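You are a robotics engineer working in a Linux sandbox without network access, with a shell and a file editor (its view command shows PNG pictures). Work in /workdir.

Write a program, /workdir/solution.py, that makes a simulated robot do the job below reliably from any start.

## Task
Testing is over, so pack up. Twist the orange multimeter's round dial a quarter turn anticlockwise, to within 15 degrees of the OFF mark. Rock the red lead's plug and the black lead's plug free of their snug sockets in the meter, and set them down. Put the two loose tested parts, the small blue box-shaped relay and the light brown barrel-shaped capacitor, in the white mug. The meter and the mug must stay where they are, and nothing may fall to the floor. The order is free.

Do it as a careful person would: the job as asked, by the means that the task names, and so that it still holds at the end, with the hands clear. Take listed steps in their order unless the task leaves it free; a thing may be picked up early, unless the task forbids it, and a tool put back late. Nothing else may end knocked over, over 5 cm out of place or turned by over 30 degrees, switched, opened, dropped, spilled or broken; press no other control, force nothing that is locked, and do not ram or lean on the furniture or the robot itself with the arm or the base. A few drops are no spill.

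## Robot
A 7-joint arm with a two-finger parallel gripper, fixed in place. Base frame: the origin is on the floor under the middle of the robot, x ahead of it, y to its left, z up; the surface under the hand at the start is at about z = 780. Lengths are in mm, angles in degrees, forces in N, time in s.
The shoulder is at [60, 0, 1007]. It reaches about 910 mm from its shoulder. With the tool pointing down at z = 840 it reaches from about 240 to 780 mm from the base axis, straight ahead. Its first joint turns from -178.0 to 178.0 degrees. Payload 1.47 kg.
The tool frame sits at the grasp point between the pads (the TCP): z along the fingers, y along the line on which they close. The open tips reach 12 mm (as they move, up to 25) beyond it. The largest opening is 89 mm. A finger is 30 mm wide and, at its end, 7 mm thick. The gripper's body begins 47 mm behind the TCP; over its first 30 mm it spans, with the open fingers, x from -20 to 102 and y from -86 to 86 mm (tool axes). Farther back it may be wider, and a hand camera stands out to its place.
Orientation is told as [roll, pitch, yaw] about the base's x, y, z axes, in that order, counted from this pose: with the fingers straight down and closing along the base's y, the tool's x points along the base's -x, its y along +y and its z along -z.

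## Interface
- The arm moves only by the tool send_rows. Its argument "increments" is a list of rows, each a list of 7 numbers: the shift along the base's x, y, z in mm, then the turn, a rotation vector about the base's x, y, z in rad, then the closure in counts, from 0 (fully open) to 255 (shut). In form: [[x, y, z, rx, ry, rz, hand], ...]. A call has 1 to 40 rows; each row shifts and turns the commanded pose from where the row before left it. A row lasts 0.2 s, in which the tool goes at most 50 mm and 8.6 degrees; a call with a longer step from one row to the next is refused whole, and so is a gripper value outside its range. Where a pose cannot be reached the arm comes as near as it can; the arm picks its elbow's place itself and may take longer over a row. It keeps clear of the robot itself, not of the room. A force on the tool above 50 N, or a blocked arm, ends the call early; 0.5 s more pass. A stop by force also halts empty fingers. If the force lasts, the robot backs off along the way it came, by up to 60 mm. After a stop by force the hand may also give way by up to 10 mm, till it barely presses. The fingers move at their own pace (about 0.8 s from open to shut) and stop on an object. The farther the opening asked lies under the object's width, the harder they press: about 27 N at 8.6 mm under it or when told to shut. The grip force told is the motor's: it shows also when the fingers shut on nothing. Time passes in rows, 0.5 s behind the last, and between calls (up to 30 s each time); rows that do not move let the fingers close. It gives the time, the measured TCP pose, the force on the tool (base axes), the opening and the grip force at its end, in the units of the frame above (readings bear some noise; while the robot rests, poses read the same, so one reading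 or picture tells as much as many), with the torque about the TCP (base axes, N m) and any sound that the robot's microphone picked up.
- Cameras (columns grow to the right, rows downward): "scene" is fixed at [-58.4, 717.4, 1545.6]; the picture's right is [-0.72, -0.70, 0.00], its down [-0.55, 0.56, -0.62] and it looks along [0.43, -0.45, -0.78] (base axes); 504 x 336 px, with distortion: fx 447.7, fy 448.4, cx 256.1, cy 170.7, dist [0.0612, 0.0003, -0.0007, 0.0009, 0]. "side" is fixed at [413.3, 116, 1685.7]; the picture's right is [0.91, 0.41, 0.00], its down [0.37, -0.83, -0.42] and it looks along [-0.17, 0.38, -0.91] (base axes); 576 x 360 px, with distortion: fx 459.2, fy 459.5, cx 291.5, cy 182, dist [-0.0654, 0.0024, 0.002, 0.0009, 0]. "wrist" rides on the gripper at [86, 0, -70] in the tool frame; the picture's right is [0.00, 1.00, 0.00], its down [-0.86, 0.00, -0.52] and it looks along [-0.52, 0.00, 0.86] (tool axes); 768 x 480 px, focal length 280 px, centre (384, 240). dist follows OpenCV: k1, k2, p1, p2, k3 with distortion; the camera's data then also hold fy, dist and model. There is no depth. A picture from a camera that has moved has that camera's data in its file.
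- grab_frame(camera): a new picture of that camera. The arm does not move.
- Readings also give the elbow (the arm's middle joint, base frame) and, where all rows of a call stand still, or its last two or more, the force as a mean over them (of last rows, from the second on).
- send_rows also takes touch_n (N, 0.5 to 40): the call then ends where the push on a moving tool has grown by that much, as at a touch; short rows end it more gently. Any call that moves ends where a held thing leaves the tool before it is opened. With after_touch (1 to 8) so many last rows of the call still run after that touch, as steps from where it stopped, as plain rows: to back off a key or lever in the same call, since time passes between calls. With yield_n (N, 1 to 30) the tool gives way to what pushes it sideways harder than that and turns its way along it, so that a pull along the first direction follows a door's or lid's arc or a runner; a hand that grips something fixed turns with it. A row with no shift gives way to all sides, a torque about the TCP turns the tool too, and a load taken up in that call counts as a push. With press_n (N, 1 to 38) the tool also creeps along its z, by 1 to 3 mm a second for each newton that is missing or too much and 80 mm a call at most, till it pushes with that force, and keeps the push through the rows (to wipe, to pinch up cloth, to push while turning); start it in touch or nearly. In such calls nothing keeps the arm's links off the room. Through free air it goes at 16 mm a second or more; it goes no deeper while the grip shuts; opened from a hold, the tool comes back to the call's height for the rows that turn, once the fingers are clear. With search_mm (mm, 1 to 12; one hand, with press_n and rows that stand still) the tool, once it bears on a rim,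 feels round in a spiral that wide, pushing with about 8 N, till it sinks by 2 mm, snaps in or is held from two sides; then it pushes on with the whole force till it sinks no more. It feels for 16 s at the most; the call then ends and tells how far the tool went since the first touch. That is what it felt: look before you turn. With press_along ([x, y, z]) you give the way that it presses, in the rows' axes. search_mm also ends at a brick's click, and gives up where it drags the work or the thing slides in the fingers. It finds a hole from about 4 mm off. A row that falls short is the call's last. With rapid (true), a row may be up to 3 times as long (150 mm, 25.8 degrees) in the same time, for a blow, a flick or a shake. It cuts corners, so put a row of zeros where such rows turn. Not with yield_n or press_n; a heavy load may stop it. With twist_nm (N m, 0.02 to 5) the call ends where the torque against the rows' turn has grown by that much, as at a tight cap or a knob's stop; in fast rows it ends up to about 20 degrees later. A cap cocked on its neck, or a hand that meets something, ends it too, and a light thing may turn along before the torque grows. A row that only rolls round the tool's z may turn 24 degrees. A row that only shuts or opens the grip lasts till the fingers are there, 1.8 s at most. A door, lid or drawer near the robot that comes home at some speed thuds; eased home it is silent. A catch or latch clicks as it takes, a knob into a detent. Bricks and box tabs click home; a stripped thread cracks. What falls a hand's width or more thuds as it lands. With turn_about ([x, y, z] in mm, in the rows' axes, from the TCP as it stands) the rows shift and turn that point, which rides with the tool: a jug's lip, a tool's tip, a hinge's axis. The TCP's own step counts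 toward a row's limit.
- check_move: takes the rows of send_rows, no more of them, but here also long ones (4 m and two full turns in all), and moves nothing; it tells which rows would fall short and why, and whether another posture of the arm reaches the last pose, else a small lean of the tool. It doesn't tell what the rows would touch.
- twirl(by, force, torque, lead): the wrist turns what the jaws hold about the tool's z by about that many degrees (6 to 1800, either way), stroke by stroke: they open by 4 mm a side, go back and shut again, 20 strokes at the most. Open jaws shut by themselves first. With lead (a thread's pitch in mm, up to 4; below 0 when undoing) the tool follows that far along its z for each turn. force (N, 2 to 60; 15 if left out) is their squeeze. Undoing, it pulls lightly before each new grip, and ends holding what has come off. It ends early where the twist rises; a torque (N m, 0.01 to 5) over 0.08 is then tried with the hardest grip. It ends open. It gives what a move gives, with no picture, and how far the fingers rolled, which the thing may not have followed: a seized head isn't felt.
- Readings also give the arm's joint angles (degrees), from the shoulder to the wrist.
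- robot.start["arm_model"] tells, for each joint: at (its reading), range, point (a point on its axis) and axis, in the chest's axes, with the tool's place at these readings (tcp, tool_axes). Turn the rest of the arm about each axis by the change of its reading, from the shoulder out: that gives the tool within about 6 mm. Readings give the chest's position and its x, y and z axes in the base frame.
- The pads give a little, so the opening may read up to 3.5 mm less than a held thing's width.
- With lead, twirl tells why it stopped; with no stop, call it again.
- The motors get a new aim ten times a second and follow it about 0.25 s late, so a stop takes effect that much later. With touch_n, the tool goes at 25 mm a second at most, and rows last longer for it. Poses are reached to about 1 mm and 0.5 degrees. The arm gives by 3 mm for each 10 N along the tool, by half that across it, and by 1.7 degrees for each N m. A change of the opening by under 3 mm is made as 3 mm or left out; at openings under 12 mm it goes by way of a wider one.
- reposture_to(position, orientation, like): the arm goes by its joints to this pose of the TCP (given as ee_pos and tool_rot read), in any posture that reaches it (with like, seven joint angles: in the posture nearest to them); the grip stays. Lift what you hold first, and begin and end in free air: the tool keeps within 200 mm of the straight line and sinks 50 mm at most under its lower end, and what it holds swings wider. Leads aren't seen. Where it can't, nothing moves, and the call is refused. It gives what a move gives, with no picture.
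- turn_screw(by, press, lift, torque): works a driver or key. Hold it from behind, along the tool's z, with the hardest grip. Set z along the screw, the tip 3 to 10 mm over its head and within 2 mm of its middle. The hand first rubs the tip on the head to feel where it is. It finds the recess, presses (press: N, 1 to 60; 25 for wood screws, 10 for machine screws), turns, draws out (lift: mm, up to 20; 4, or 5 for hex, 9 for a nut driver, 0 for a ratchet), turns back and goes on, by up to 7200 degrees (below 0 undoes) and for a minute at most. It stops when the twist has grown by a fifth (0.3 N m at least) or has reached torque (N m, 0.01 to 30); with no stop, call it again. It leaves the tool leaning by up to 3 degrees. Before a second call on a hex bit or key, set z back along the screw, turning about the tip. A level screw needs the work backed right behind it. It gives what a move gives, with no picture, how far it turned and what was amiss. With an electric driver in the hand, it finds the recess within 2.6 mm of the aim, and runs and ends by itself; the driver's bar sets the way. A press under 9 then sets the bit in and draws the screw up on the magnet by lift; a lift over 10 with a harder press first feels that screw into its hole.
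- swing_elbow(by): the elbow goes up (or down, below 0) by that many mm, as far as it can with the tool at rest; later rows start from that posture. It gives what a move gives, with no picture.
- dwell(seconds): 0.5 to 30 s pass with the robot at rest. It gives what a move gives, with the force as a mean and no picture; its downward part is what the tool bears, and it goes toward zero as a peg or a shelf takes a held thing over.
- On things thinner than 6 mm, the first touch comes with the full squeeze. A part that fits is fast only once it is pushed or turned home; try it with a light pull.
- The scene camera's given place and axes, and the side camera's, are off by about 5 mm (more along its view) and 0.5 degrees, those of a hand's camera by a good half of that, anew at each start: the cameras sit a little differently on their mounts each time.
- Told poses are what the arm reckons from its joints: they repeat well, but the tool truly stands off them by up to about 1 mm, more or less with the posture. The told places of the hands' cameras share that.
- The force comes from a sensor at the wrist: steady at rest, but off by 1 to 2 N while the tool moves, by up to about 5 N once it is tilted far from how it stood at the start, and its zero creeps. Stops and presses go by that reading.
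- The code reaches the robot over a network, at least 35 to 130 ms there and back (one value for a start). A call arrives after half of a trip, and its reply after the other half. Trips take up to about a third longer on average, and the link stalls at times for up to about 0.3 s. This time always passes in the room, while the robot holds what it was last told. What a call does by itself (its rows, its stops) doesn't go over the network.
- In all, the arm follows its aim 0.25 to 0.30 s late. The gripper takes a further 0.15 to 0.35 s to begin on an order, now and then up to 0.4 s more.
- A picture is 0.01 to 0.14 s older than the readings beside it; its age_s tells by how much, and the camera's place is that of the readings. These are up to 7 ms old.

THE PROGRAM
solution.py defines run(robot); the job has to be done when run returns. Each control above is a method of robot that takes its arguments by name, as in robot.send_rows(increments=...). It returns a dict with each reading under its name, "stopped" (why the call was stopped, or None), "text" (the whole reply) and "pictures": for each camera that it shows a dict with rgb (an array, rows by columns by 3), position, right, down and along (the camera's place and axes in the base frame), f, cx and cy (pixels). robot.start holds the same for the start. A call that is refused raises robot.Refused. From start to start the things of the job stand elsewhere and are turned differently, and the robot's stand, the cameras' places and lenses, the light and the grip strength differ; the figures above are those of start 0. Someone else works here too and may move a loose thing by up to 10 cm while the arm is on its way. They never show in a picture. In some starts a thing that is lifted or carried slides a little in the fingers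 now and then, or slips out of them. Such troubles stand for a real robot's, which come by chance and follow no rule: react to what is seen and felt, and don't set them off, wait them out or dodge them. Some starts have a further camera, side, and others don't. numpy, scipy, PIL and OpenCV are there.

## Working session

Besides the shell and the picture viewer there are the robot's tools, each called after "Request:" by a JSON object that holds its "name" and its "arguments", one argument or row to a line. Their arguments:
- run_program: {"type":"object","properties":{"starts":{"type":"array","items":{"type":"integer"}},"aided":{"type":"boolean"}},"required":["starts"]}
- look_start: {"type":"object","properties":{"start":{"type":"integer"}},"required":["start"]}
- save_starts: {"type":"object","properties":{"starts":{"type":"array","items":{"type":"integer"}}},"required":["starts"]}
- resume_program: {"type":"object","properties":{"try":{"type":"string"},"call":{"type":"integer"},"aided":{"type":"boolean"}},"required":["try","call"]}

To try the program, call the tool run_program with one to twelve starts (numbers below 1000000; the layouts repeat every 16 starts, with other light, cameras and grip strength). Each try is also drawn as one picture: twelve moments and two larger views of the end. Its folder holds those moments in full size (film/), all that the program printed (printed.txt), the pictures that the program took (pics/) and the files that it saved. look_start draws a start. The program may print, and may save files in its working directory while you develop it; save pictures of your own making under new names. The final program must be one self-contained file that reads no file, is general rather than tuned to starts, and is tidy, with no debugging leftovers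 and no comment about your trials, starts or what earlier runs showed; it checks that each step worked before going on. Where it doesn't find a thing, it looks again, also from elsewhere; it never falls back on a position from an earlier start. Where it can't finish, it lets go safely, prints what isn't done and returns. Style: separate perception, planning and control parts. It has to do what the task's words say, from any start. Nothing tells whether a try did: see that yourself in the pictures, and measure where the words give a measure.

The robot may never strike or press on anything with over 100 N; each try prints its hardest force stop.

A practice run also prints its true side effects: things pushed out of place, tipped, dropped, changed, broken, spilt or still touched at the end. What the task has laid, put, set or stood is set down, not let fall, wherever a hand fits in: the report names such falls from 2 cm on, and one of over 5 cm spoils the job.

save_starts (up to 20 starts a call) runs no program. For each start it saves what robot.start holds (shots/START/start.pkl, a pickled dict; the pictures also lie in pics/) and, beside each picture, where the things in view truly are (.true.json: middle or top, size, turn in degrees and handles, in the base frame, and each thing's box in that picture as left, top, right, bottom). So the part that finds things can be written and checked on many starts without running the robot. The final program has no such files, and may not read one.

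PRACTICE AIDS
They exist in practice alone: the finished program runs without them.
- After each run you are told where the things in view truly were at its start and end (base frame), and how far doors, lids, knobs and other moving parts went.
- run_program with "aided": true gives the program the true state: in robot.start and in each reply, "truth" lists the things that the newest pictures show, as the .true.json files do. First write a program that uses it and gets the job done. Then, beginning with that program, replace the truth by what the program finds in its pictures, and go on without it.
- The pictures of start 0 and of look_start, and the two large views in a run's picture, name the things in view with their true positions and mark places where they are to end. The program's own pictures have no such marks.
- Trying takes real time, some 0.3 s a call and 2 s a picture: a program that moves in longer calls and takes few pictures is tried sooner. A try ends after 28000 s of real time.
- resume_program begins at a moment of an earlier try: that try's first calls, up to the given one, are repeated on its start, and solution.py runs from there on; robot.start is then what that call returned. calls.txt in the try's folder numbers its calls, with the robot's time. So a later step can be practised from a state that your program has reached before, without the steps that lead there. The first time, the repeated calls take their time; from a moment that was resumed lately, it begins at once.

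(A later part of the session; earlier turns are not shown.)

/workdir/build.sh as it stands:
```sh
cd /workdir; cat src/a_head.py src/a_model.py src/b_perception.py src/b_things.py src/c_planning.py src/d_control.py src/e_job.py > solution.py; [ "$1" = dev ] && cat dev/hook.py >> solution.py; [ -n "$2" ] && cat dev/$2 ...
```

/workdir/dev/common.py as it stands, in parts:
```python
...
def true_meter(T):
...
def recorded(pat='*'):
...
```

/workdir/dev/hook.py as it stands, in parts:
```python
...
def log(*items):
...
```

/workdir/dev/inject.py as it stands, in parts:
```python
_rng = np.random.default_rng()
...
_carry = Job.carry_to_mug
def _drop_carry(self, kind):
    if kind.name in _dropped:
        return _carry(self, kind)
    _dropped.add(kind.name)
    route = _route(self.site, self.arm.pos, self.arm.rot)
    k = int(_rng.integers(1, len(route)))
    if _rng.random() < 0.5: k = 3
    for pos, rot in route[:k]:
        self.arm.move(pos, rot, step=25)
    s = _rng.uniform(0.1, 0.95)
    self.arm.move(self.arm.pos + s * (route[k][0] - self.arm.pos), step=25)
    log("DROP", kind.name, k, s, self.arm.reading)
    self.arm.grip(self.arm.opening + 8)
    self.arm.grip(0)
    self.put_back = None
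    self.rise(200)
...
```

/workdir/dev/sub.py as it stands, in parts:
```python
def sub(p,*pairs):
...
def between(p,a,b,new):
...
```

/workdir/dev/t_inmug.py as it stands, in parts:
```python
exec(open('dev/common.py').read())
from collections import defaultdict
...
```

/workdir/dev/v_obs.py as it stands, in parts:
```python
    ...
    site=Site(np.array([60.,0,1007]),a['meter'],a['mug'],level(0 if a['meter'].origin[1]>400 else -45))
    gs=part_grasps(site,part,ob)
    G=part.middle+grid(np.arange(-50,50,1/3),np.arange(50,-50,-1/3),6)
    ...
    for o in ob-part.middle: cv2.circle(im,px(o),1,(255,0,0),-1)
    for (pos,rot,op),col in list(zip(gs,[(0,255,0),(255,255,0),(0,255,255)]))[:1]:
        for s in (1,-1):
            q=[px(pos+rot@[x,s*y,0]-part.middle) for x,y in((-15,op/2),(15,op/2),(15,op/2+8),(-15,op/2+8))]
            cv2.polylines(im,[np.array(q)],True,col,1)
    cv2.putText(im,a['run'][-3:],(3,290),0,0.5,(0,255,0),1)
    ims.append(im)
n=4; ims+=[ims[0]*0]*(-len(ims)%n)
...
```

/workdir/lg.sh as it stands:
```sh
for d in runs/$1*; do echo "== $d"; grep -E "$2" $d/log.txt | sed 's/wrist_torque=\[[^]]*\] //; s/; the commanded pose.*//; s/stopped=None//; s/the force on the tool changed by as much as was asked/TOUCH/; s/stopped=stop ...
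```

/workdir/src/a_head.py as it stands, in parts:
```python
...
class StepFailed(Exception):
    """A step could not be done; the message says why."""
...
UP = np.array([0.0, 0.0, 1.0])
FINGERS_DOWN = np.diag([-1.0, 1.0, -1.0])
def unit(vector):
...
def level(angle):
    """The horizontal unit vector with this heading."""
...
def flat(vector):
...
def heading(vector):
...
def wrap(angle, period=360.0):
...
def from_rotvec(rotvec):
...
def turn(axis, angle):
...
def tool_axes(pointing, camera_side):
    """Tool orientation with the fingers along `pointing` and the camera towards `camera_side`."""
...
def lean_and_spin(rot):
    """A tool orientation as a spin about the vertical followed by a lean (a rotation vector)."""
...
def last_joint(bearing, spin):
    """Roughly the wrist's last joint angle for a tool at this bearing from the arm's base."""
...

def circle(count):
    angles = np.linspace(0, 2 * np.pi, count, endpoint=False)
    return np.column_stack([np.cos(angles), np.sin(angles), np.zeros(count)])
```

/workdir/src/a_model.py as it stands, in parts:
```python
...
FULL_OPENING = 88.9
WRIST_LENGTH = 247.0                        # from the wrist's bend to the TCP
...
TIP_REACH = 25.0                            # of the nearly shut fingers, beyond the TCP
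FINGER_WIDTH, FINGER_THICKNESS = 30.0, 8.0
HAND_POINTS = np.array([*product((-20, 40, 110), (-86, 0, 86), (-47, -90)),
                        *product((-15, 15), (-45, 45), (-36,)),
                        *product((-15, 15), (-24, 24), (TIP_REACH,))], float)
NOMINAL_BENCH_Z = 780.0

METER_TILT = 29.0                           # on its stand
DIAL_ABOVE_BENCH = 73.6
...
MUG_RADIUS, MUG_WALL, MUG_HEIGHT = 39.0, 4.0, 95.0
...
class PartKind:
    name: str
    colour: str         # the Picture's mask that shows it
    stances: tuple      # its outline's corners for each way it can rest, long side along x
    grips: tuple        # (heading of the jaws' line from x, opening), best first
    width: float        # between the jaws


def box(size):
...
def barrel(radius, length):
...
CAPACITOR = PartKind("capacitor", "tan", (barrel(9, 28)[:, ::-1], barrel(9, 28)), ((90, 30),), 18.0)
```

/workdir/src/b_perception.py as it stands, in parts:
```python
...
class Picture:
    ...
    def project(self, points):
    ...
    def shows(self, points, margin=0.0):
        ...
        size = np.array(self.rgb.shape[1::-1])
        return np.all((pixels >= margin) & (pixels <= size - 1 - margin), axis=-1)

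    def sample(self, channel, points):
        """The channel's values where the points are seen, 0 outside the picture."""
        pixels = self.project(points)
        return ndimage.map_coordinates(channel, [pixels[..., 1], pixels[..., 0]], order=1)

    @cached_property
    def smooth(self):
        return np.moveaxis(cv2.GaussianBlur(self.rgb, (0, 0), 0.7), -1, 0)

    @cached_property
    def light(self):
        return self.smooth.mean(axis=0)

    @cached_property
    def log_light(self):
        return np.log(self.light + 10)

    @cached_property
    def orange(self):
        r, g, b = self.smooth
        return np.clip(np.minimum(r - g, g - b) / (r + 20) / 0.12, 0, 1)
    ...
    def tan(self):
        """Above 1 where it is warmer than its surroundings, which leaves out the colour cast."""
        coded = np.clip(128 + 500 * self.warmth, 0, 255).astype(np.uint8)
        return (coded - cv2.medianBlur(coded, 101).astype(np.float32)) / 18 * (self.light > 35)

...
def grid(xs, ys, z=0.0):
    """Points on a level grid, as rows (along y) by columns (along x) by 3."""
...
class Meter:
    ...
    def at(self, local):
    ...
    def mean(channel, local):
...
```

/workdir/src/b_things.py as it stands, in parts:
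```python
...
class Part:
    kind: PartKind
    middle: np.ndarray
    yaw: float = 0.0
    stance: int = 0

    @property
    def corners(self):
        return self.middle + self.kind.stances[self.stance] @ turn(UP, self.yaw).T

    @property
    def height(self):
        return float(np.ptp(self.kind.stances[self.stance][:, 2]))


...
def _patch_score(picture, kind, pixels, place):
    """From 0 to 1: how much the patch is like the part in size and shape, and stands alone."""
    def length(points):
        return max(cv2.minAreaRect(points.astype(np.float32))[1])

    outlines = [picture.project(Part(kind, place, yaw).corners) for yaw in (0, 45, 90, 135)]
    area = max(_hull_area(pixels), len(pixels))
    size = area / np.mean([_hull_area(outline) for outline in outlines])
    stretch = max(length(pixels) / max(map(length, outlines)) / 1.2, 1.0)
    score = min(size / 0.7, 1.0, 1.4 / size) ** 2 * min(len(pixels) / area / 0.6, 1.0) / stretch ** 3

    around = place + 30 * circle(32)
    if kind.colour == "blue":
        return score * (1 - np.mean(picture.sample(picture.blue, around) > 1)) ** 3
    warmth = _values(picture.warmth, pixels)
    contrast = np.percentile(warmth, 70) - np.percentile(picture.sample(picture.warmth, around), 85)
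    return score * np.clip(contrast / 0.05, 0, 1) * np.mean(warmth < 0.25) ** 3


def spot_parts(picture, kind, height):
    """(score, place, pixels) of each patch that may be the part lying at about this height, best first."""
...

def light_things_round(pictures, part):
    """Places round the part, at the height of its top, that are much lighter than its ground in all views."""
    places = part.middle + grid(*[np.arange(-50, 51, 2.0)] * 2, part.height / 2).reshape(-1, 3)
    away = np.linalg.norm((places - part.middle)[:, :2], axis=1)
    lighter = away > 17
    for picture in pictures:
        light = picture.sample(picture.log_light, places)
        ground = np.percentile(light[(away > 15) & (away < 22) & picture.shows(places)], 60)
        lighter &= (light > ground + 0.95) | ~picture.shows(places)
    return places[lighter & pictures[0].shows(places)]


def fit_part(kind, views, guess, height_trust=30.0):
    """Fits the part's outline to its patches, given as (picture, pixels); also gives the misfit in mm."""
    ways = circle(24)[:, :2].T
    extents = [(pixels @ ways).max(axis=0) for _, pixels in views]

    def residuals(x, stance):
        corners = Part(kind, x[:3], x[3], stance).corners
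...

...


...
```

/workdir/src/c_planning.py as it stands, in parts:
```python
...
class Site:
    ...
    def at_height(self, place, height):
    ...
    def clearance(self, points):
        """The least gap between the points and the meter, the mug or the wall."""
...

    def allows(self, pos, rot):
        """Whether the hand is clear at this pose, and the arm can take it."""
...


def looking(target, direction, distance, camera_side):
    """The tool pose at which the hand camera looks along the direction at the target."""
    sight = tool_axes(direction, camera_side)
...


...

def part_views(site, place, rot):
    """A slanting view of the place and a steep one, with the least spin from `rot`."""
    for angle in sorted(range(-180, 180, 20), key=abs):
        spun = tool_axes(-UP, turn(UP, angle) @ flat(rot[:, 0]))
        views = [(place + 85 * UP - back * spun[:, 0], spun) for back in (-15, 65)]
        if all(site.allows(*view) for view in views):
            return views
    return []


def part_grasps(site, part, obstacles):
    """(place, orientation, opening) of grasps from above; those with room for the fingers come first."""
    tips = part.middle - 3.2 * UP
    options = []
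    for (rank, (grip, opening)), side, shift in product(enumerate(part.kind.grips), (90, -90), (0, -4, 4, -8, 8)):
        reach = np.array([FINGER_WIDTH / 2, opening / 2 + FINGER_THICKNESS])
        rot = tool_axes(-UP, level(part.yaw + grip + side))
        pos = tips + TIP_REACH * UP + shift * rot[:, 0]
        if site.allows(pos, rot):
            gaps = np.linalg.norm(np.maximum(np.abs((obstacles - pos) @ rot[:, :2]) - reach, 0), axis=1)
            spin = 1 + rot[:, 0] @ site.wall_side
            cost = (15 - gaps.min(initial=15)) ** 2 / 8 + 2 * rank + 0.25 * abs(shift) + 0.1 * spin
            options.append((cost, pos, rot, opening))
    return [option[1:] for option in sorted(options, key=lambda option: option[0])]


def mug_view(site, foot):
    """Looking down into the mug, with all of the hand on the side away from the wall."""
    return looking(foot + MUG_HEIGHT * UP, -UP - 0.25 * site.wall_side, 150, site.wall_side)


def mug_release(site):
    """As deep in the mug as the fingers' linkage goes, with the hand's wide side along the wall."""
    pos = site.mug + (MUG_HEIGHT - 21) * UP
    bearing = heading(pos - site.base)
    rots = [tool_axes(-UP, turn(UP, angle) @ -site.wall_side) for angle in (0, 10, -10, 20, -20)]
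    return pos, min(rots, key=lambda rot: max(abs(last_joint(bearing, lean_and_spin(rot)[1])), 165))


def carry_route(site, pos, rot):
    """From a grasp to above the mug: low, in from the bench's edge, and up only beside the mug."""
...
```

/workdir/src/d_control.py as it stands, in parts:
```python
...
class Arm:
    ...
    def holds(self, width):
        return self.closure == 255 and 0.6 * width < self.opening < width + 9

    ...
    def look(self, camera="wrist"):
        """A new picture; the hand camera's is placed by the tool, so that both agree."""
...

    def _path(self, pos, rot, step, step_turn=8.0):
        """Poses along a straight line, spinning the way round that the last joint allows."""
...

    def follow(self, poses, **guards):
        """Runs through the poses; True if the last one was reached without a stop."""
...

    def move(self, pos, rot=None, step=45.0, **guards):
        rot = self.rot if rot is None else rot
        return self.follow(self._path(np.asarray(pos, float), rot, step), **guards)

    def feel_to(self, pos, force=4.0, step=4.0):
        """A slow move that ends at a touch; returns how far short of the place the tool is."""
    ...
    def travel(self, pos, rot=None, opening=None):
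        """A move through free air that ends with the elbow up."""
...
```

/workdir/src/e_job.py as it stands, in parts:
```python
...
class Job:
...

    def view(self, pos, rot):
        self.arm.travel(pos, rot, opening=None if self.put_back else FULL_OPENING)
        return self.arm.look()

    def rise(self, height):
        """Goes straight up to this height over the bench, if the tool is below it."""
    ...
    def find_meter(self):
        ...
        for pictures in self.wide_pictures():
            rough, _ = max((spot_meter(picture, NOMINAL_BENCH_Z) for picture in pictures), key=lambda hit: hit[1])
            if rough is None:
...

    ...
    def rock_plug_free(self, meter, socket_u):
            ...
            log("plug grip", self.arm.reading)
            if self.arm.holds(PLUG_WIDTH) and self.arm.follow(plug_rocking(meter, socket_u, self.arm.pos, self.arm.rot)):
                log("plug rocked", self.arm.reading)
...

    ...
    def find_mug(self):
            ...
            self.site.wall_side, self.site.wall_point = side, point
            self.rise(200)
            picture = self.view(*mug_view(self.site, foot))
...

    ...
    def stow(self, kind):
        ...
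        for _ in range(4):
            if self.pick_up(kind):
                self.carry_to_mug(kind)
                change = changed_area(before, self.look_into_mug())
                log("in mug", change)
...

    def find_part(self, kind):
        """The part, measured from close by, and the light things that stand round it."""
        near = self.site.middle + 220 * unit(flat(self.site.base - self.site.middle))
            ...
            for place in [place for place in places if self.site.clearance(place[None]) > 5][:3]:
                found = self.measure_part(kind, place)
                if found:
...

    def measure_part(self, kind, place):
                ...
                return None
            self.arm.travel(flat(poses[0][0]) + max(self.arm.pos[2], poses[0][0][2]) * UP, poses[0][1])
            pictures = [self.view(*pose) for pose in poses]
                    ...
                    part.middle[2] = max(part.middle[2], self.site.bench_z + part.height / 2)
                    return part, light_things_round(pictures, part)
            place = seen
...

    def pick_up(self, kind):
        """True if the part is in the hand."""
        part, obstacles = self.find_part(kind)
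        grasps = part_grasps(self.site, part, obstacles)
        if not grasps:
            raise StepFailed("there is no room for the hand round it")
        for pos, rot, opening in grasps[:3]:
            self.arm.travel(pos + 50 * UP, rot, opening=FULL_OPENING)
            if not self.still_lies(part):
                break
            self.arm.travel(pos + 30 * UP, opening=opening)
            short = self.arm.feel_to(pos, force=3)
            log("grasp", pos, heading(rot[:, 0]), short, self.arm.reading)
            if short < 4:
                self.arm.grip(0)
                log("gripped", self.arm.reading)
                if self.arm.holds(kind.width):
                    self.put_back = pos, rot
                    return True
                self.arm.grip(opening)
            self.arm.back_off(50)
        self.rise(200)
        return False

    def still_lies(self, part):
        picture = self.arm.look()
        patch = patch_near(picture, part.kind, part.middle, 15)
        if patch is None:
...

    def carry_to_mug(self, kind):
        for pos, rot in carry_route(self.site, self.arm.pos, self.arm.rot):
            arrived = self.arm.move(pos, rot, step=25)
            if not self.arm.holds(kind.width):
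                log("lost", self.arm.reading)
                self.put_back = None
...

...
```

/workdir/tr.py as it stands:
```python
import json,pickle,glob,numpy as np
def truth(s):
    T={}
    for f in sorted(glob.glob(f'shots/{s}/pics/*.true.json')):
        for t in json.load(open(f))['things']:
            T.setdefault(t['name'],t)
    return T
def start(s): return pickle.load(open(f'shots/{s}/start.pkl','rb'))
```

```bash
cd /workdir && sh lg.sh 015 'DROP|^part|^now|grasp|gripped|lost|release |in mug|places|^mug|hover' 125 | sed 's/force=\[[^]]*\]//'
```

```text
== runs/015_start1
mug [412.18, 508.17, 779.05] 0.78 0.64 [1.0, -0.05, 0.0] [472.1, 505.03, 779.05] [409.43, 509.92, 779.05]
places relay [[36.62, 457.08, 791.23]]
part [36.83, 457.3, 788.66] 15.51 0 0.59
now [36.3, 457.34, 788.66] 13.21
grasp [37.9, 453.45, 810.46] 105.51 0.91 t=139.2 ee_pos=[38.2, 452.9, 809.8]  opening=29.2 
gripped t=140.4 ee_pos=[38.2, 453.0, 809.9]  opening=18.9 
DROP relay 4 0.68 t=149.3 ee_pos=[329.5, 512.9, 895.3]  opening=18.9 
in mug 5
places relay [[323.95, 513.14, 788.79]]
part [325.29, 513.7, 788.38] 86.38 0 0.26
now [324.04, 513.08, 788.38] 88.56
grasp [325.29, 513.7, 810.18] 176.38 1.03 t=181.6 ee_pos=[326.2, 514.1, 809.9]  opening=29.2 
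gripped t=182.8 ee_pos=[326.2, 514.0, 810.2]  opening=19.1 
hover [-29.86, 102.14, 0.0] 0.53
mug [365.96, 604.56, 779.05] 0.73 0.96 [1.0, 0.0, 0.0] [479.96, 604.56, 779.05] None
mug [384.04, 596.56, 779.05] 0.78 0.96 [1.0, 0.0, 0.0] [480.04, 596.56, 779.05] None
mug [386.04, 598.56, 779.05] 0.75 0.96 [1.0, 0.0, 0.0] [482.04, 598.56, 779.05] None
mug [386.04, 598.56, 779.05] 0.75 0.96 [1.0, 0.0, 0.0] [482.04, 598.56, 779.05] None
mug [386.04, 596.56, 779.05] 0.75 0.94 [1.0, 0.0, 0.0] [479.04, 596.56, 779.05] None
== runs/015_start12
mug [365.75, 409.86, 778.94] 0.81 0.66 [1.0, -0.05, 0.0] [425.67, 406.72, 778.94] [359.75, 409.86, 778.94]
places relay [[-4.41, 357.83, 790.3]]
part [-3.86, 358.76, 788.75] 85.91 0 0.51
now [-3.61, 358.42, 788.75] -89.99
grasp [-3.86, 358.76, 810.55] 85.91 1.17 t=129.4 ee_pos=[-3.0, 359.4, 810.1]  opening=31.7 
gripped t=130.8 ee_pos=[-3.0, 359.2, 809.8]  opening=18.7 
DROP relay 3 0.84 t=138.7 ee_pos=[243.7, 414.5, 847.0]  opening=18.7 
in mug 38
places relay [[241.46, 413.79, 791.63]]
part [241.99, 414.32, 788.54] -8.25 0 0.67
now [241.63, 413.98, 788.54] -11.12
grasp [241.99, 414.32, 810.34] 171.75 0.92 t=168.7 ee_pos=[242.2, 414.0, 809.5]  opening=30.4 
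gripped t=170.2 ee_pos=[242.1, 414.0, 809.7]  opening=18.7 
hover [2.32, -0.0, 0.0] 0.73
release [359.5, 409.86, 852.94] 1.09 t=181.2 ee_pos=[360.0, 410.8, 852.7]  opening=18.7 
in mug 521
places capacitor [[31.03, 434.46, 811.64]]
part [30.11, 434.77, 802.58] 0.27 0 0.83
now [31.35, 434.95, 802.59] 1.79
grasp [30.11, 434.77, 824.38] -179.73 0.57 t=215.3 ee_pos=[29.9, 434.9, 824.9]  opening=29.9  in row 8:
gripped t=216.5 ee_pos=[29.9, 435.1, 825.2]  opening=17.9 
DROP capacitor 3 0.66 t=221.6 ee_pos=[212.5, 440.2, 846.4]  opening=17.9 
in mug 28
places capacitor []
places capacitor []
places capacitor []
places capacitor [[215.7, 412.33, 793.48]]
part [214.46, 410.53, 789.06] 1.84 0 0.63
now [214.61, 409.99, 789.06] 4.1
grasp [214.46, 410.53, 810.86] -178.16 0.38 t=268.3 ee_pos=[214.5, 410.7, 811.2]  opening=29.6 
gripped t=269.8 ee_pos=[214.5, 410.6, 811.1]  opening=17.9 
hover [4.64, -0.0, 0.0] 0.75
release [359.75, 410.36, 852.94] 0.87 t=281.0 ee_pos=[359.8, 411.2, 852.7]  opening=17.9 
in mug 413
== runs/015_start132
mug [411.07, 508.16, 780.19] 0.81 0.63 [0.99, -0.1, 0.0] [473.73, 501.58, 780.19] [409.57, 510.66, 780.19]
places relay []
places relay [[106.02, 459.27, 789.67]]
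part [106.84, 460.87, 790.22] -66.5 0 0.6
now [105.94, 461.15, 790.22] -70.63
grasp [108.43, 457.2, 812.02] 113.5 0.92 t=142.2 ee_pos=[107.7, 457.4, 811.5]  opening=30.7 
gripped t=143.7 ee_pos=[107.8, 457.4, 811.3]  opening=18.9 
DROP relay 2 0.56 t=147.1 ee_pos=[149.7, 524.9, 847.9]  opening=18.9 
in mug 0
places relay [[153.53, 527.43, 809.81]]
part [152.5, 528.11, 799.76] -67.89 0 1.58
now [152.27, 529.44, 799.76] -68.76
grasp [152.5, 528.11, 821.56] -157.89 2.8 t=173.9 ee_pos=[152.3, 527.6, 824.3]  opening=29.1  in row 8
gripped t=175.3 ee_pos=[152.3, 527.5, 824.4]  opening=19.2 
hover [2.64, -0.32, 0.0] 0.68
release [410.07, 510.91, 854.19] 0.88 t=187.7 ee_pos=[409.9, 510.2, 853.7]  opening=19.2 
in mug 535
places capacitor [[80.13, 534.45, 815.4]]
part [80.01, 535.78, 806.06] -0.84 0 1.18
now [79.35, 535.22, 806.06] 1.75
grasp [80.01, 535.78, 827.86] 179.16 0.74 t=223.7 ee_pos=[80.3, 535.4, 827.3]  opening=30.1 
gripped t=225.2 ee_pos=[80.2, 535.4, 827.2]  opening=18.0 
DROP capacitor 3 0.78 t=230.4 ee_pos=[287.1, 533.7, 848.0]  opening=18.0 
in mug 28
places capacitor []
places capacitor []
places capacitor []
places capacitor []
places capacitor []
places capacitor []
places capacitor []
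places capacitor []
== runs/015_start14
mug [463.51, 408.6, 779.02] 0.8 0.69 [0.99, -0.1, 0.0] [520.2, 402.64, 779.02] [459.76, 410.1, 779.02]
places relay [[230.48, 358.92, 789.19]]
part [230.19, 359.71, 787.96] 86.92 0 0.36
now [230.24, 360.01, 787.96] 89.65
grasp [234.18, 359.5, 809.76] 176.92 0.27 t=119.3 ee_pos=[234.0, 359.3, 809.8]  opening=28.7 
gripped t=120.5 ee_pos=[233.9, 359.3, 809.9]  opening=19.1 
DROP relay 5 0.39 t=127.5 ee_pos=[411.0, 415.1, 919.1]  opening=19.1 
in mug 1
places relay [[405.49, 414.41, 785.18]]
places relay [[405.49, 414.41, 785.18]]
places relay [[404.78, 414.23, 786.71]]
places relay [[404.49, 414.19, 787.03]]
places capacitor [[129.31, 435.29, 809.53]]
part [130.26, 435.56, 804.92] -0.45 0 0.73
now [129.69, 435.01, 804.92] 1.47
grasp [130.26, 435.56, 826.72] 179.55 0.45 t=178.7 ee_pos=[130.1, 435.5, 826.3]  opening=30.4 
gripped t=180.1 ee_pos=[130.1, 435.6, 826.4]  opening=18.0 
DROP capacitor 1 0.7 t=182.1 ee_pos=[167.8, 472.7, 847.2]  opening=18.0 
in mug 6
places capacitor [[168.68, 471.56, 814.52]]
part [168.91, 473.45, 809.7] -0.58 0 2.36
part [169.64, 475.12, 813.75] -1.22 0 1.54
now [166.1, 472.44, 813.75] 0.08
places capacitor [[168.55, 471.8, 814.3]]
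part [169.11, 473.62, 811.65] -1.48 0 1.79
now [166.77, 472.43, 811.65] 0.77
grasp [169.11, 473.62, 833.45] 178.52 0.25 t=227.7 ee_pos=[169.1, 473.6, 833.7]  opening=29.6 
gripped t=229.1 ee_pos=[169.1, 473.6, 833.7]  opening=18.0 
hover [4.64, -0.0, 0.0] 0.74
release [460.01, 410.6, 853.02] 0.67 t=240.6 ee_pos=[460.5, 410.4, 852.6]  opening=18.0 
in mug 775
places relay [[405.99, 414.07, 784.04]]
places relay [[404.51, 414.58, 786.67]]
places relay [[404.17, 414.3, 788.03]]
places relay [[405.06, 413.02, 786.44]]
== runs/015_start3
mug [578.63, 0.18, 779.14] 0.81 0.69 [0.67, -0.74, 0.0] [620.78, -46.63, 779.14] [579.13, 1.68, 779.14]
places relay []
places relay [[219.07, 291.13, 792.81]]
part [218.95, 291.6, 788.75] -29.89 0 0.56
now [218.25, 291.66, 788.75] -26.8
grasp [214.96, 284.67, 810.55] 60.11 0.53 t=131.5 ee_pos=[214.9, 284.2, 810.3]  opening=28.8 
gripped t=132.9 ee_pos=[214.9, 284.2, 810.4]  opening=19.2 
DROP relay 1 0.29 t=134.8 ee_pos=[238.8, 282.9, 846.7]  opening=19.2 
in mug 23
places relay []
places relay [[228.2, 283.87, 796.2]]
part [227.43, 286.1, 791.24] -45.57 0 0.85
now [227.45, 285.84, 791.24] 44.74
grasp [224.57, 283.29, 813.04] 44.43 0.75 t=167.5 ee_pos=[223.9, 283.0, 813.2]  opening=29.3 
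gripped t=168.9 ee_pos=[223.9, 283.1, 813.3]  opening=18.7 
hover [2.32, -2.64, 0.0] 0.76
release [579.38, 1.68, 853.14] 1.07 t=184.4 ee_pos=[578.8, 2.4, 852.6]  opening=18.7 
in mug 507
places capacitor [[362.1, 251.22, 812.53]]
part [363.02, 251.75, 804.14] -44.83 0 0.92
now [363.12, 251.29, 804.14] -43.72
grasp [363.02, 251.75, 825.94] 135.17 0.6 t=217.4 ee_pos=[363.1, 251.5, 825.4]  opening=29.5 
gripped t=218.6 ee_pos=[362.9, 251.3, 825.3]  opening=18.0 
DROP capacitor 3 0.62 t=223.3 ee_pos=[491.6, 132.5, 846.3]  opening=18.0 
in mug 0
places capacitor [[510.96, 156.6, 791.7]]
part [512.49, 156.01, 790.17] -44.26 0 0.91
now [510.5, 156.91, 790.17] -42.56
grasp [512.49, 156.01, 811.97] 135.74 1.19 t=251.4 ee_pos=[512.6, 155.5, 810.9]  opening=29.5 
gripped t=252.8 ee_pos=[512.6, 155.6, 811.1]  opening=18.0 
hover [2.32, -2.32, 0.0] 0.81
release [579.13, 1.43, 853.14] 0.52 t=263.8 ee_pos=[578.8, 1.8, 853.3]  opening=18.0 
in mug 839
== runs/015_start7
mug [363.85, 508.81, 780.27] 0.8 0.63 [1.0, -0.05, 0.0] [423.77, 505.67, 780.27] [360.1, 509.31, 780.27]
places relay [[43.7, 463.88, 806.35]]
part [40.51, 460.55, 790.04] 76.88 0 0.48
now [40.21, 458.26, 790.04] 73.85
grasp [38.7, 452.76, 811.84] -103.12 0.95 t=142.6 ee_pos=[39.4, 452.7, 811.2]  opening=31.3 
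gripped t=143.8 ee_pos=[39.3, 452.7, 811.2]  opening=18.9 
DROP relay 1 0.19 t=145.8 ee_pos=[47.3, 464.3, 847.6]  opening=18.9 
in mug 15
places relay []
places relay [[55.06, 468.32, 793.74]]
part [55.59, 469.56, 790.73] 78.86 0 0.43
now [55.71, 470.39, 790.73] 76.91
grasp [54.04, 461.71, 812.53] 78.86 0.26 t=185.2 ee_pos=[54.2, 461.6, 812.7]  opening=30.9 
gripped t=186.4 ee_pos=[54.6, 461.6, 812.7]  opening=19.1 
hover [2.32, -0.0, 0.0] 0.8
release [360.1, 509.56, 854.27] 0.58 t=201.9 ee_pos=[359.6, 509.8, 854.1]  opening=18.9 
in mug 484
places capacitor [[31.54, 533.22, 814.14]]
part [30.6, 534.38, 803.57] -0.02 0 0.92
now [31.36, 534.86, 803.57] 2.82
grasp [30.6, 534.38, 825.37] 179.98 0.92 t=237.9 ee_pos=[30.1, 534.0, 824.7]  opening=30.0 
gripped t=239.8 ee_pos=[30.2, 534.8, 825.4]  opening=18.1 
DROP capacitor 5 0.33 t=248.9 ee_pos=[305.8, 512.2, 919.2]  opening=18.1 
in mug 28
places capacitor [[229.13, 506.44, 791.56]]
part [228.81, 507.16, 790.75] -0.43 0 0.32
now [228.44, 506.78, 790.75] 1.82
grasp [228.81, 507.16, 812.55] 179.57 0.56 t=278.0 ee_pos=[229.1, 506.7, 812.4]  opening=30.0 
gripped t=279.3 ee_pos=[229.1, 506.6, 812.4]  opening=18.1 
hover [4.64, -0.0, 0.0] 0.77
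release [360.35, 509.56, 854.27] 0.29 t=290.7 ee_pos=[360.1, 509.7, 854.3]  opening=18.1 
in mug 820
```

```bash
cd /workdir && cat > dev/v_spot.py <<'E'
exec(open('dev/common.py').read())
ims=[]
for pat,P,lo,hi in (('015_start132',[290,535,791],-16,-8),('015_start12',[214.5,410.5,789],-8,None)):
    R=[r for r in recorded(pat) if r['by'][1]=='find_part' or r['by'][2]=='find_part' and r['by'][0]=='view' and r['by'][1]!='measure_part'][lo:hi]
    for r in R:
        p=r['load'](); P=np.array(P,float); c=p.project(P).astype(int)
        hits=[(round(s,2),round(np.linalg.norm(pl-P))) for s,pl,_ in spot_parts(p,CAPACITOR,P[2]) if np.linalg.norm(pl-P)<40]
        print(pat,r['n'],c,p.shows(P,5),hits)
        f=lambda a:cv2.resize(cv2.getRectSubPix(a.astype(np.float32),(70,70),tuple(map(float,c))),None,fx=2,fy=2)
        a=(255*(f(p.rgb)/255)**.7).clip(0,255); t=np.repeat(f(p.tan*60).clip(0,255)[...,None],3,-1)
        ims.append(np.vstack([a,t]).astype(np.uint8))
n=8; ims+=[ims[0]*0]*(-len(ims)%n)
cv2.imwrite('m0.png',np.vstack([np.hstack(ims[i:i+n]) for i in range(0,len(ims),n)])[...,::-1])
E
python dev/v_spot.py
```

```text
015_start132 191 [487 209] True []
015_start132 193 [390 209] True []
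015_start132 196 [382 153] True []
015_start132 199 [255 249] True []
015_start132 201 [593 151] True []
015_start132 203 [495 151] True []
015_start132 207 [488 305] True []
015_start132 209 [392 305] True []
015_start12 187 [463 234] True []
015_start12 189 [370 234] True []
015_start12 192 [361 179] True []
015_start12 194 [259 278] True []
015_start12 197 [566 179] True [(np.float64(0.97), 3)]
015_start12 201 [472 180] True [(np.float64(0.77), 1)]
015_start12 203 [464 330] True [(np.float64(1.0), 2)]
015_start12 205 [369 328] True [(np.float64(1.0), 1)]
```

View /workdir/m0.png

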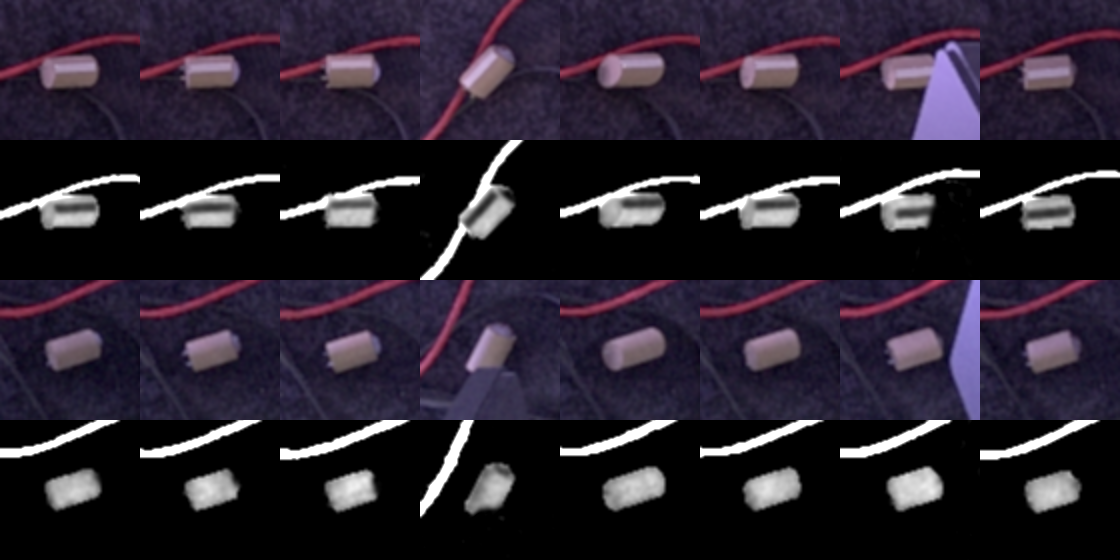

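```bash
cd /workdir && cat > dev/t_warm.py <<'E'
exec(open('dev/common.py').read())
from collections import defaultdict
out=defaultdict(list)
for r in recorded('01[2345]*'):
    if r['camera']!='wrist' or 'find_part' not in r['by']: continue
    s=int(r['run'].split('start')[1]); T=truth(s%16)
    if 'bulged brown capacitor' not in T: continue
    if len(out[r['run']])>=3: continue
    p=r['load'](); c=np.array(T['bulged brown capacitor']['centre'])
    pr=np.array(T['multimeter dial']['pivot']); m=true_meter(T)
    probe=np.array(truth(9)['red test probe']['centre']); m9=true_meter(truth(9)); probe=m.at((probe-m9.origin)@m9.axes)
    G=grid(np.arange(-8,9,1.),np.arange(-8,9,1.))
    if p.shows(c,20) and p.shows(probe,10):
        out[r['run']].append((np.percentile(p.sample(p.warmth,c+G),97),np.percentile(p.sample(p.warmth,probe+G),90), np.percentile(p.sample(p.red,c+G),97),np.percentile(p.sample(p.red,probe+G),90)))
for k,v in out.items():
    if v: print(k[-3:],np.round(np.max(v,axis=0),2).tolist(),end=' | ')
E
python dev/t_warm.py
```

```text
101 [0.10999999940395355, 0.6100000143051147, 0.17000000178813934, 0.6600000262260437] | 102 [0.23000000417232513, 0.6899999976158142, 0.30000001192092896, 0.7099999785423279] | 103 [0.12999999523162842, 0.6100000143051147, 0.20000000298023224, 0.6600000262260437] | 104 [0.15000000596046448, 0.6299999952316284, 0.2199999988079071, 0.6800000071525574] | 105 [0.12999999523162842, 0.6000000238418579, 0.20000000298023224, 0.6600000262260437] | 106 [0.11999999731779099, 0.6000000238418579, 0.18000000715255737, 0.6600000262260437] | 107 [0.10000000149011612, 0.5799999833106995, 0.1599999964237213, 0.6499999761581421] | 108 [0.11999999731779099, 0.6000000238418579, 0.17000000178813934, 0.6600000262260437] | 109 [0.10999999940395355, 0.5799999833106995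, 0.17000000178813934, 0.6499999761581421] | 110 [0.1599999964237213, 0.6299999952316284, 0.2199999988079071, 0.6800000071525574] | 111 [0.09000000357627869, 0.5799999833106995, 0.15000000596046448, 0.6499999761581421] | 112 [0.09000000357627869, 0.5699999928474426, 0.17000000178813934, 0.6499999761581421] | 113 [0.12999999523162842, 0.6000000238418579, 0.18000000715255737, 0.6600000262260437] | 114 [0.07999999821186066, 0.5699999928474426, 0.15000000596046448, 0.6399999856948853] | 115 [0.10999999940395355, 0.6000000238418579, 0.17000000178813934, 0.6600000262260437] | 116 [0.14000000059604645, 0.6299999952316284, 0.20000000298023224, 0.6800000071525574] | 121 [0.14000000059604645, 0.6100000143051147, 0.20999999344348907, 0.6600000262260437] | 132 [0.15000000596046448, 0.6499999761581421, 0.20999999344348907, 0.6899999976158142] | 200 [0.12999999523162842, 0.5899999737739563, 0.1899999976158142, 0.6499999761581421] | 201 [0.10999999940395355, 0.6000000238418579, 0.1899999976158142, 0.6600000262260437] | 202 [0.10000000149011612, 0.5799999833106995, 0.15000000596046448, 0.6499999761581421] | 203 [0.10000000149011612, 0.6000000238418579, 0.1599999964237213, 0.6600000262260437] | 204 [0.10000000149011612, 0.5899999737739563, 0.1599999964237213, 0.6600000262260437] | 205 [0.10999999940395355, 0.6000000238418579, 0.1899999976158142, 0.6600000262260437] | rt1 [0.12999999523162842, 0.5899999737739563, 0.18000000715255737, 0.6499999761581421] | t12 [0.10000000149011612, 0.5799999833106995, 0.15000000596046448, 0.6499999761581421] | 132 [0.15000000596046448, 0.6299999952316284, 0.20999999344348907, 0.6800000071525574] | t14 [0.10000000149011612, 0.5699999928474426, 0.17000000178813934, 0.6499999761581421] | rt3 [0.10999999940395355, 0.6000000238418579, 0.17000000178813934, 0.6600000262260437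] | rt7 [0.11999999731779099, 0.6000000238418579, 0.1899999976158142, 0.6600000262260437] | 
```

```bash
cd /workdir && python - <<'E'
exec(open('dev/sub.py').read())
# ---- model
between('src/a_model.py','HAND_POINTS =','NOMINAL_BENCH_Z','''BODY_POINTS = np.array([*product(np.linspace(-20, 110, 5), np.linspace(-86, 86, 9), [-47]),
                        *product(np.linspace(-45, 110, 5), np.linspace(-86, 86, 9), [-85])])
''')
between('src/a_model.py','    grips: tuple','\n\ndef box','''    grips: tuple        # (heading of the jaws' line from x, width between the jaws), best first
''')
between('src/a_model.py','RELAY = ',None,'''def hand_points(opening):
    """Points on the outside of the hand, in tool axes."""
    outer = opening / 2 + FINGER_THICKNESS
    fingers = product((-15, 15), np.linspace(-outer, outer, 5), (TIP_REACH, 0, -20))
    linkage = product((-15, 15), np.linspace(-outer - 22, outer + 22, 7), [-36])
    return np.array([*BODY_POINTS, *fingers, *linkage])


RELAY = PartKind("relay", "blue", (box([19, 15, 15]), box([15, 15, 19])), ((0, 19), (90, 20)))
CAPACITOR = PartKind("capacitor", "tan", (barrel(9, 28)[:, ::-1], barrel(9, 28)), ((90, 18), (0, 35)))
''')
# ---- geometry
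sub('src/a_head.py',('def circle(count):','''def straight_path(begin, end, base, step, joint=0.0):
    """Poses (place, orientation) along a straight line, spinning the way round that the last joint allows."""
    (pos0, rot0), (pos1, rot1) = begin, end
    (lean0, spin0), (lean1, spin1) = lean_and_spin(rot0), lean_and_spin(rot1)
    bearing0, bearing1 = heading(pos0 - base), heading(pos1 - base)
    joint += wrap(last_joint(bearing0, spin0) - joint)
    spin = wrap(spin1 - spin0)
    if abs(joint + wrap(bearing1 - bearing0) - spin) > 180 and abs(spin) > 30:
        spin -= 360 * np.sign(spin)
    swing = np.hypot(spin, np.degrees(np.linalg.norm(lean1 - lean0)))
    count = int(max(np.linalg.norm(pos1 - pos0) / step, swing / 7.6)) + 1
    return [(pos0 + (pos1 - pos0) * s,
             from_rotvec(lean0 + (lean1 - lean0) * s) @ turn(UP, spin0 + spin * s) @ FINGERS_DOWN)
            for s in np.arange(1, count + 1) / count]


def circle(count):'''))
between('src/d_control.py','    def _path(','    def follow','')
sub('src/d_control.py',
('''        rot = self.rot if rot is None else rot
        return self.follow(self._path(np.asarray(pos, float), rot, step), **guards)
''','''        end = pos, self.rot if rot is None else rot
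        return self.follow(straight_path(self.pose, end, self.base, step, self.reading["joint angles"][6]), **guards)
'''),
('''    @property
    def opening(self):''','''    @property
    def pose(self):
        return self.pos, self.rot

    @property
    def opening(self):'''),
('0.6 * width < self.opening < width + 9','min(0.6 * width, 11) < self.opening < width + 9'))
# ---- perception
sub('src/b_perception.py',
('''    @cached_property
    def tan(self):
        """Above 1 where it is warmer than its surroundings, which leaves out the colour cast."""''',
'''    @cached_property
    def vivid(self):
        """1 on and right beside what is bright red or orange."""
        return cv2.dilate((self.warmth > 0.34).astype(np.float32), np.ones((5, 5)))

    @cached_property
    def tan(self):
        """Above 1 where it is a little warmer than its surroundings, which leaves out the colour cast."""'''),
('/ 18 * (self.light > 35)','/ 18 * (self.light > 35) * (1 - self.vivid)'))
sub('src/b_things.py',
('''    contrast = np.percentile(warmth, 70) - np.percentile(picture.sample(picture.warmth, around), 85)
    return score * np.clip(contrast / 0.05, 0, 1) * np.mean(warmth < 0.25) ** 3''',
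'''    ground = np.where(picture.sample(picture.vivid, around) > 0, -1, picture.sample(picture.warmth, around))
    contrast = np.percentile(warmth, 70) - np.percentile(ground, 85)
    return score * np.clip(contrast / 0.05, 0, 1) * np.mean(warmth < 0.28) ** 3'''))
between('src/b_things.py','def light_things_round','def fit_part','''def things_round(pictures, part):
    """Places round the part that are red, or much lighter than its ground in both of two views."""
    slanting, steep = pictures
    places = part.middle + grid(*[np.arange(-50, 51, 2.0)] * 2, part.height / 2).reshape(-1, 3)
    away = np.linalg.norm((places - part.middle)[:, :2], axis=1)
    lighter = (away > 17) & slanting.shows(places)
    for picture in pictures:
        light = picture.sample(picture.log_light, places)
        ground = np.percentile(light[(away > 15) & (away < 22) & picture.shows(places)], 60)
        lighter &= (light > ground + 0.95) | ~picture.shows(places)
    return places[lighter | (steep.sample(steep.vivid, places - 0.7 * part.height * UP) > 0.5)]


''')
# ---- planning
between('src/c_planning.py','    def allows(','def looking','''    def hand_gap(self, poses, opening):
        """The least clearance of the hand at any of these poses."""
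        points = hand_points(opening)
        return self.clearance(np.vstack([pos + points @ rot.T for pos, rot in poses]))

    def reaches(self, pos, rot):
        wrist = np.linalg.norm(flat(pos - WRIST_LENGTH * rot[:, 2] - self.base))
        return 190 < wrist < 690 and abs(last_joint(heading(pos - self.base), lean_and_spin(rot)[1])) < 165

    def allows(self, pos, rot):
        """Whether the arm can take this pose with the open hand well clear."""
        return self.reaches(pos, rot) and self.hand_gap([(pos, rot)], FULL_OPENING) > 8

    def clear_route(self, begin, routes, opening):
        """The first of the routes (lists of poses) on which the hand stays clear, else the last."""
        for route in routes:
            legs = [straight_path(*leg, self.base, 15) for leg in zip([begin, *route], route)]
            ends = self.hand_gap([begin, route[-1]], opening)
            if self.hand_gap(sum(legs, []), opening) > min(8, ends - 1):
                break
        return route


def travel_route(site, begin, end, opening):
    """Straight if that is clear; else over the things, if need be with a detour to spin away from the wall."""
    height = max(begin[0][2], end[0][2], site.bench_z + SAFE_HEIGHT)
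    up, over = (flat(pos) + height * UP for pos, _ in (begin, end))
    routes = [[end], [(up, begin[1]), (over, end[1]), end]]
    if site.wall_side is not None:
        aside = (up + over) / 2 - 100 * site.wall_side
        routes.append([(up, begin[1]), (aside, begin[1]), (aside, end[1]), (over, end[1]), end])
    return site.clear_route(begin, routes, opening)


''')
between('src/c_planning.py','def part_views','def mug_view','''def part_views(site, place, rot):
    """A slanting view of the place and a steep one: as near as there is room for, with the least spin."""
    for height, angle in product((85, 140), sorted(range(-180, 180, 20), key=abs)):
        spun = tool_axes(-UP, turn(UP, angle) @ flat(rot[:, 0]))
        views = [(place + height * UP - back * spun[:, 0], spun) for back in (-15, 65)]
        if all(site.allows(*view) for view in views):
            return views
    return []


@dataclass
class Grasp:
    pos: np.ndarray
    rot: np.ndarray
    opening: float      # on the way down
    width: float        # of what is held


def part_grasps(site, part, obstacles):
    """Grasps from above, best first: with room for the hand, square on the part and upright if possible."""
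    options = []
    choices = product(enumerate(part.kind.grips), (90, -90), (0, -4, 4, -8, 8), (0, -20, 20), (0, 25))
    for (rank, (grip, width)), side, shift, askew, lean in choices:
        ahead = level(part.yaw + grip + side + askew)
        tips = part.middle + shift * ahead + (lean / 6 - 3.2) * UP
        rot = tool_axes(-UP - np.tan(np.radians(lean)) * ahead, ahead)
        grasp = Grasp(tips - TIP_REACH * rot[:, 2], rot, width + 10.5 + abs(askew) / 4, width)
        room = min(site.hand_gap([(grasp.pos, rot)], grasp.opening),
                   site.hand_gap([(grasp.pos + 50 * UP, rot)], FULL_OPENING))
        if room > 3 and site.reaches(grasp.pos, rot):
            offsets = np.abs((obstacles - tips) @ np.column_stack([ahead, rot[:, 1]]))
            beyond = np.maximum(offsets - [FINGER_WIDTH / 2, grasp.opening / 2 + FINGER_THICKNESS], 0)
            tight = 15 - np.linalg.norm(beyond, axis=1).min(initial=15)
            cost = (tight ** 2 / 8 + max(12 - room, 0) + width / 4 + 2 * rank + abs(shift) / 4 + abs(askew) / 2
                    + lean / 4 + 0.1 * ahead @ site.wall_side)
            options.append((cost, grasp))
    return [grasp for _, grasp in sorted(options, key=lambda option: option[0])]


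''')
between('src/c_planning.py','def carry_route',None,'''def carry_route(site, pos, rot, width):
    """From a grasp to above the mug: in from the bench's edge, and low as far as the mug if there is room."""
    release, final = mug_release(site)
    lifted = site.at_height(pos, 68)
    inward = flat(site.middle - pos)
    inward = lifted + unit(inward) * np.clip(np.linalg.norm(inward) - 200, 0, 80)
    beside = release - 80 * site.wall_side
    aside = site.at_height(beside - 30 * site.wall_side, SAFE_HEIGHT)
    low = [(inward, rot), (inward, final), (site.at_height(beside, 68), final)]
    high = [(site.at_height(pos, SAFE_HEIGHT), rot), (aside, rot), (aside, final)]
    over_rim = [(site.at_height(place, MUG_HEIGHT + 45), final) for place in (beside, release)]
    return [(lifted, rot), *site.clear_route((lifted, rot), [low + over_rim, high + over_rim], width)]
''')
sub('src/a_model.py',('NOMINAL_BENCH_Z = 780.0\n','NOMINAL_BENCH_Z = 780.0\nSAFE_HEIGHT = 195.0                         # over the bench: the hand is clear of the meter and the mug\n'))
# ---- job
sub('src/e_job.py',
('''    def view(self, pos, rot):
        self.arm.travel(pos, rot, opening=None if self.put_back else FULL_OPENING)
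        return self.arm.look()
''','''    def go(self, pos, rot):
        """Travels round what is known to be in the way; an empty hand is opened, to give a free view."""
        opening = None if self.put_back else FULL_OPENING
        for pose in travel_route(self.site, self.arm.pose, (pos, rot), opening or self.arm.opening):
            self.arm.travel(*pose, opening)

    def view(self, pos, rot):
        self.go(pos, rot)
        return self.arm.look()
'''),
('''            if self.pick_up(kind):
                self.carry_to_mug(kind)
''','''            grasp = self.pick_up(kind)
            if grasp:
                self.carry_to_mug(grasp.width)
'''),
('self.arm.travel(flat(poses[0][0]) + max(self.arm.pos[2], poses[0][0][2]) * UP, poses[0][1])','self.go(flat(poses[0][0]) + max(self.arm.pos[2], poses[0][0][2]) * UP, poses[0][1])'),
('light_things_round(','things_round('),('and the light things that stand round it','and the places round it that the fingers must keep off'),
('def carry_to_mug(self, kind):','def carry_to_mug(self, width):'),
('carry_route(self.site, self.arm.pos, self.arm.rot)','carry_route(self.site, *self.arm.pose, width)'),
('''            if not self.arm.holds(kind.width):
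                log("lost"''','''            if not self.arm.holds(width):
                log("lost"'''))
between('src/e_job.py','    def pick_up','    def still_lies','''    def pick_up(self, kind):
        """The grasp with which the part is in the hand; None if it isn't."""
        part, obstacles = self.find_part(kind)
        grasps = part_grasps(self.site, part, obstacles)
        if not grasps:
            raise StepFailed("there is no room for the hand round it")
        for _ in range(3):
            grasp = grasps[0]
            self.go(grasp.pos + 50 * UP, grasp.rot)
            if not self.still_lies(part):
                break
            self.arm.travel(grasp.pos + 30 * UP, opening=grasp.opening)
            short = self.arm.feel_to(grasp.pos, force=3)
            log("grasp", grasp.pos, heading(grasp.rot[:, 0]), grasp.rot[:, 2], grasp.opening, short, self.arm.reading)
            if short < 4:
                self.arm.grip(0)
                log("gripped", self.arm.reading)
                if self.arm.holds(grasp.width):
                    self.put_back = grasp.pos, grasp.rot
                    return grasp
                self.arm.grip(grasp.opening)
            self.arm.move(grasp.pos + 50 * UP, step=12)
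            grasps = [other for other in grasps if abs(other.rot[:, 1] @ grasp.rot[:, 1]) < 0.98] or grasps
        self.rise(SAFE_HEIGHT)
        return None

''')
import re
s=open('src/e_job.py').read().replace('self.rise(200)','self.rise(SAFE_HEIGHT)'); open('src/e_job.py','w').write(s)
s=open('dev/inject.py').read()
s=s.replace('def _drop_carry(self, kind):','def _drop_carry(self, width):\n    import inspect; kind = inspect.currentframe().f_back.f_locals["kind"]').replace('_carry(self, kind)','_carry(self, width)').replace('self.arm.pos, self.arm.rot)','self.arm.pos, self.arm.rot, width)')
s=s.replace('if _rng.random() < 0.5: k = 3','if _rng.random() < 0.6: k = int(_rng.choice([3, 5]))').replace('    log("DROP"','    if k == len(route) - 1 and s > 0.5: log("in?")\n    log("DROP"').replace('s = _rng.uniform(0.1, 0.95)','s = _rng.uniform(0.1, 0.45) if k == 5 else _rng.uniform(0.1, 0.95)')
open('dev/inject.py','w').write(s)
s=open('dev/v_obs.py').read().replace('light_things_round','things_round').replace('for (pos,rot,op),col in list(zip(gs,','for g_,col in list(zip(gs,').replace('        for s in (1,-1):','        pos,rot,op=g_.pos,g_.rot,g_.opening\n        for s in (1,-1):').replace('pos+rot@[x,s*y,0]','pos+rot@[x,s*y,25]').replace('gs=part_grasps(site,part,ob)','t0=time.time(); gs=part_grasps(site,part,ob); dt=time.time()-t0').replace("n=4;","print(dt); n=8;").replace("    ims.append(im)","    ims.append(cv2.resize(im,None,fx=.6,fy=.6,interpolation=cv2.INTER_AREA))")
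open('dev/v_obs.py','w').write(s)
E
sh build.sh dev inject; python dev/v_spot.py | cut -c1-80; python dev/v_obs.py '01[35]*'; cp m0.png m1.png;  python dev/v_obs.py '015*' cap; python -c "
import cv2,numpy as np; cv2.imwrite('m0.png',np.vstack([cv2.imread('m1.png'),cv2.imread('m0.png')]))"; cat dev/t_spot.py
```

```text
1417 solution.py
015_start132 191 [487 209] True [(np.float64(1.0), 1)]
015_start132 193 [390 209] True [(np.float64(1.0), 1)]
015_start132 196 [382 153] True [(np.float64(0.99), 1)]
015_start132 199 [255 249] True [(np.float64(1.0), 3)]
015_start132 201 [593 151] True [(np.float64(1.0), 2)]
015_start132 203 [495 151] True [(np.float64(1.0), 1)]
015_start132 207 [488 305] True [(np.float64(1.0), 2)]
015_start132 209 [392 305] True [(np.float64(1.0), 2)]
015_start12 187 [463 234] True [(np.float64(1.0), 1)]
015_start12 189 [370 234] True [(np.float64(1.0), 1)]
015_start12 192 [361 179] True [(np.float64(1.0), 1)]
015_start12 194 [259 278] True [(np.float64(1.0), 1)]
015_start12 197 [566 179] True [(np.float64(1.0), 3)]
015_start12 201 [472 180] True [(np.float64(1.0), 1)]
015_start12 203 [464 330] True [(np.float64(1.0), 2)]
015_start12 205 [369 328] True [(np.float64(1.0), 1)]
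0.03597235679626465
0.029924869537353516
exec(open('dev/common.py').read())
ME=pickle.load(open('dev/me.pkl','rb')); N={RELAY.name:'blue relay',CAPACITOR.name:'bulged brown capacitor'}
items=[(f'shot{s}',k,Picture(p),truth(s)) for s in range(16) for k,p in start(s)['pictures'].items()]
items+=[(name,k,Picture(d['pic'],ME[name][0] if k not in('scene','side') else None),D['r1']['truth']) for name,D in datasets() for k,d in D.items()]
for kind in (CAPACITOR,):
    st={}; t=time.time()
    for name,k,p,T in items:
        if N[kind.name] not in T: continue
        c=np.array(T[N[kind.name]]['centre']); m=true_meter(T); F=spot_parts(p,kind,795); a=st.setdefault(k,[[],[]])
        good=[f for f in F if np.linalg.norm((f[1]-c)[:2])<30]
        if p.shows(c,10): a[0].append(round(good[0][0],2) if good else 0)
        a[1]+=[(round(f[0],2),*np.round(((f[1]-m.origin)@turn(UP,heading(m.back)-47.2))[:2]+[426,629],-1).astype(int).tolist()) for f in F if np.linalg.norm((f[1]-c)[:2])>=30]
    print(kind.name,(time.time()-t)/len(items))
    for k,a in st.items(): print(' ',k,[round(float(v),2) for v in sorted(a[0])][:6],len(a[0]),'FALSE',len(a[1]),[(round(float(x[0]),2),)+x[1:] for x in sorted(a[1])[::-1][:5]])
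```

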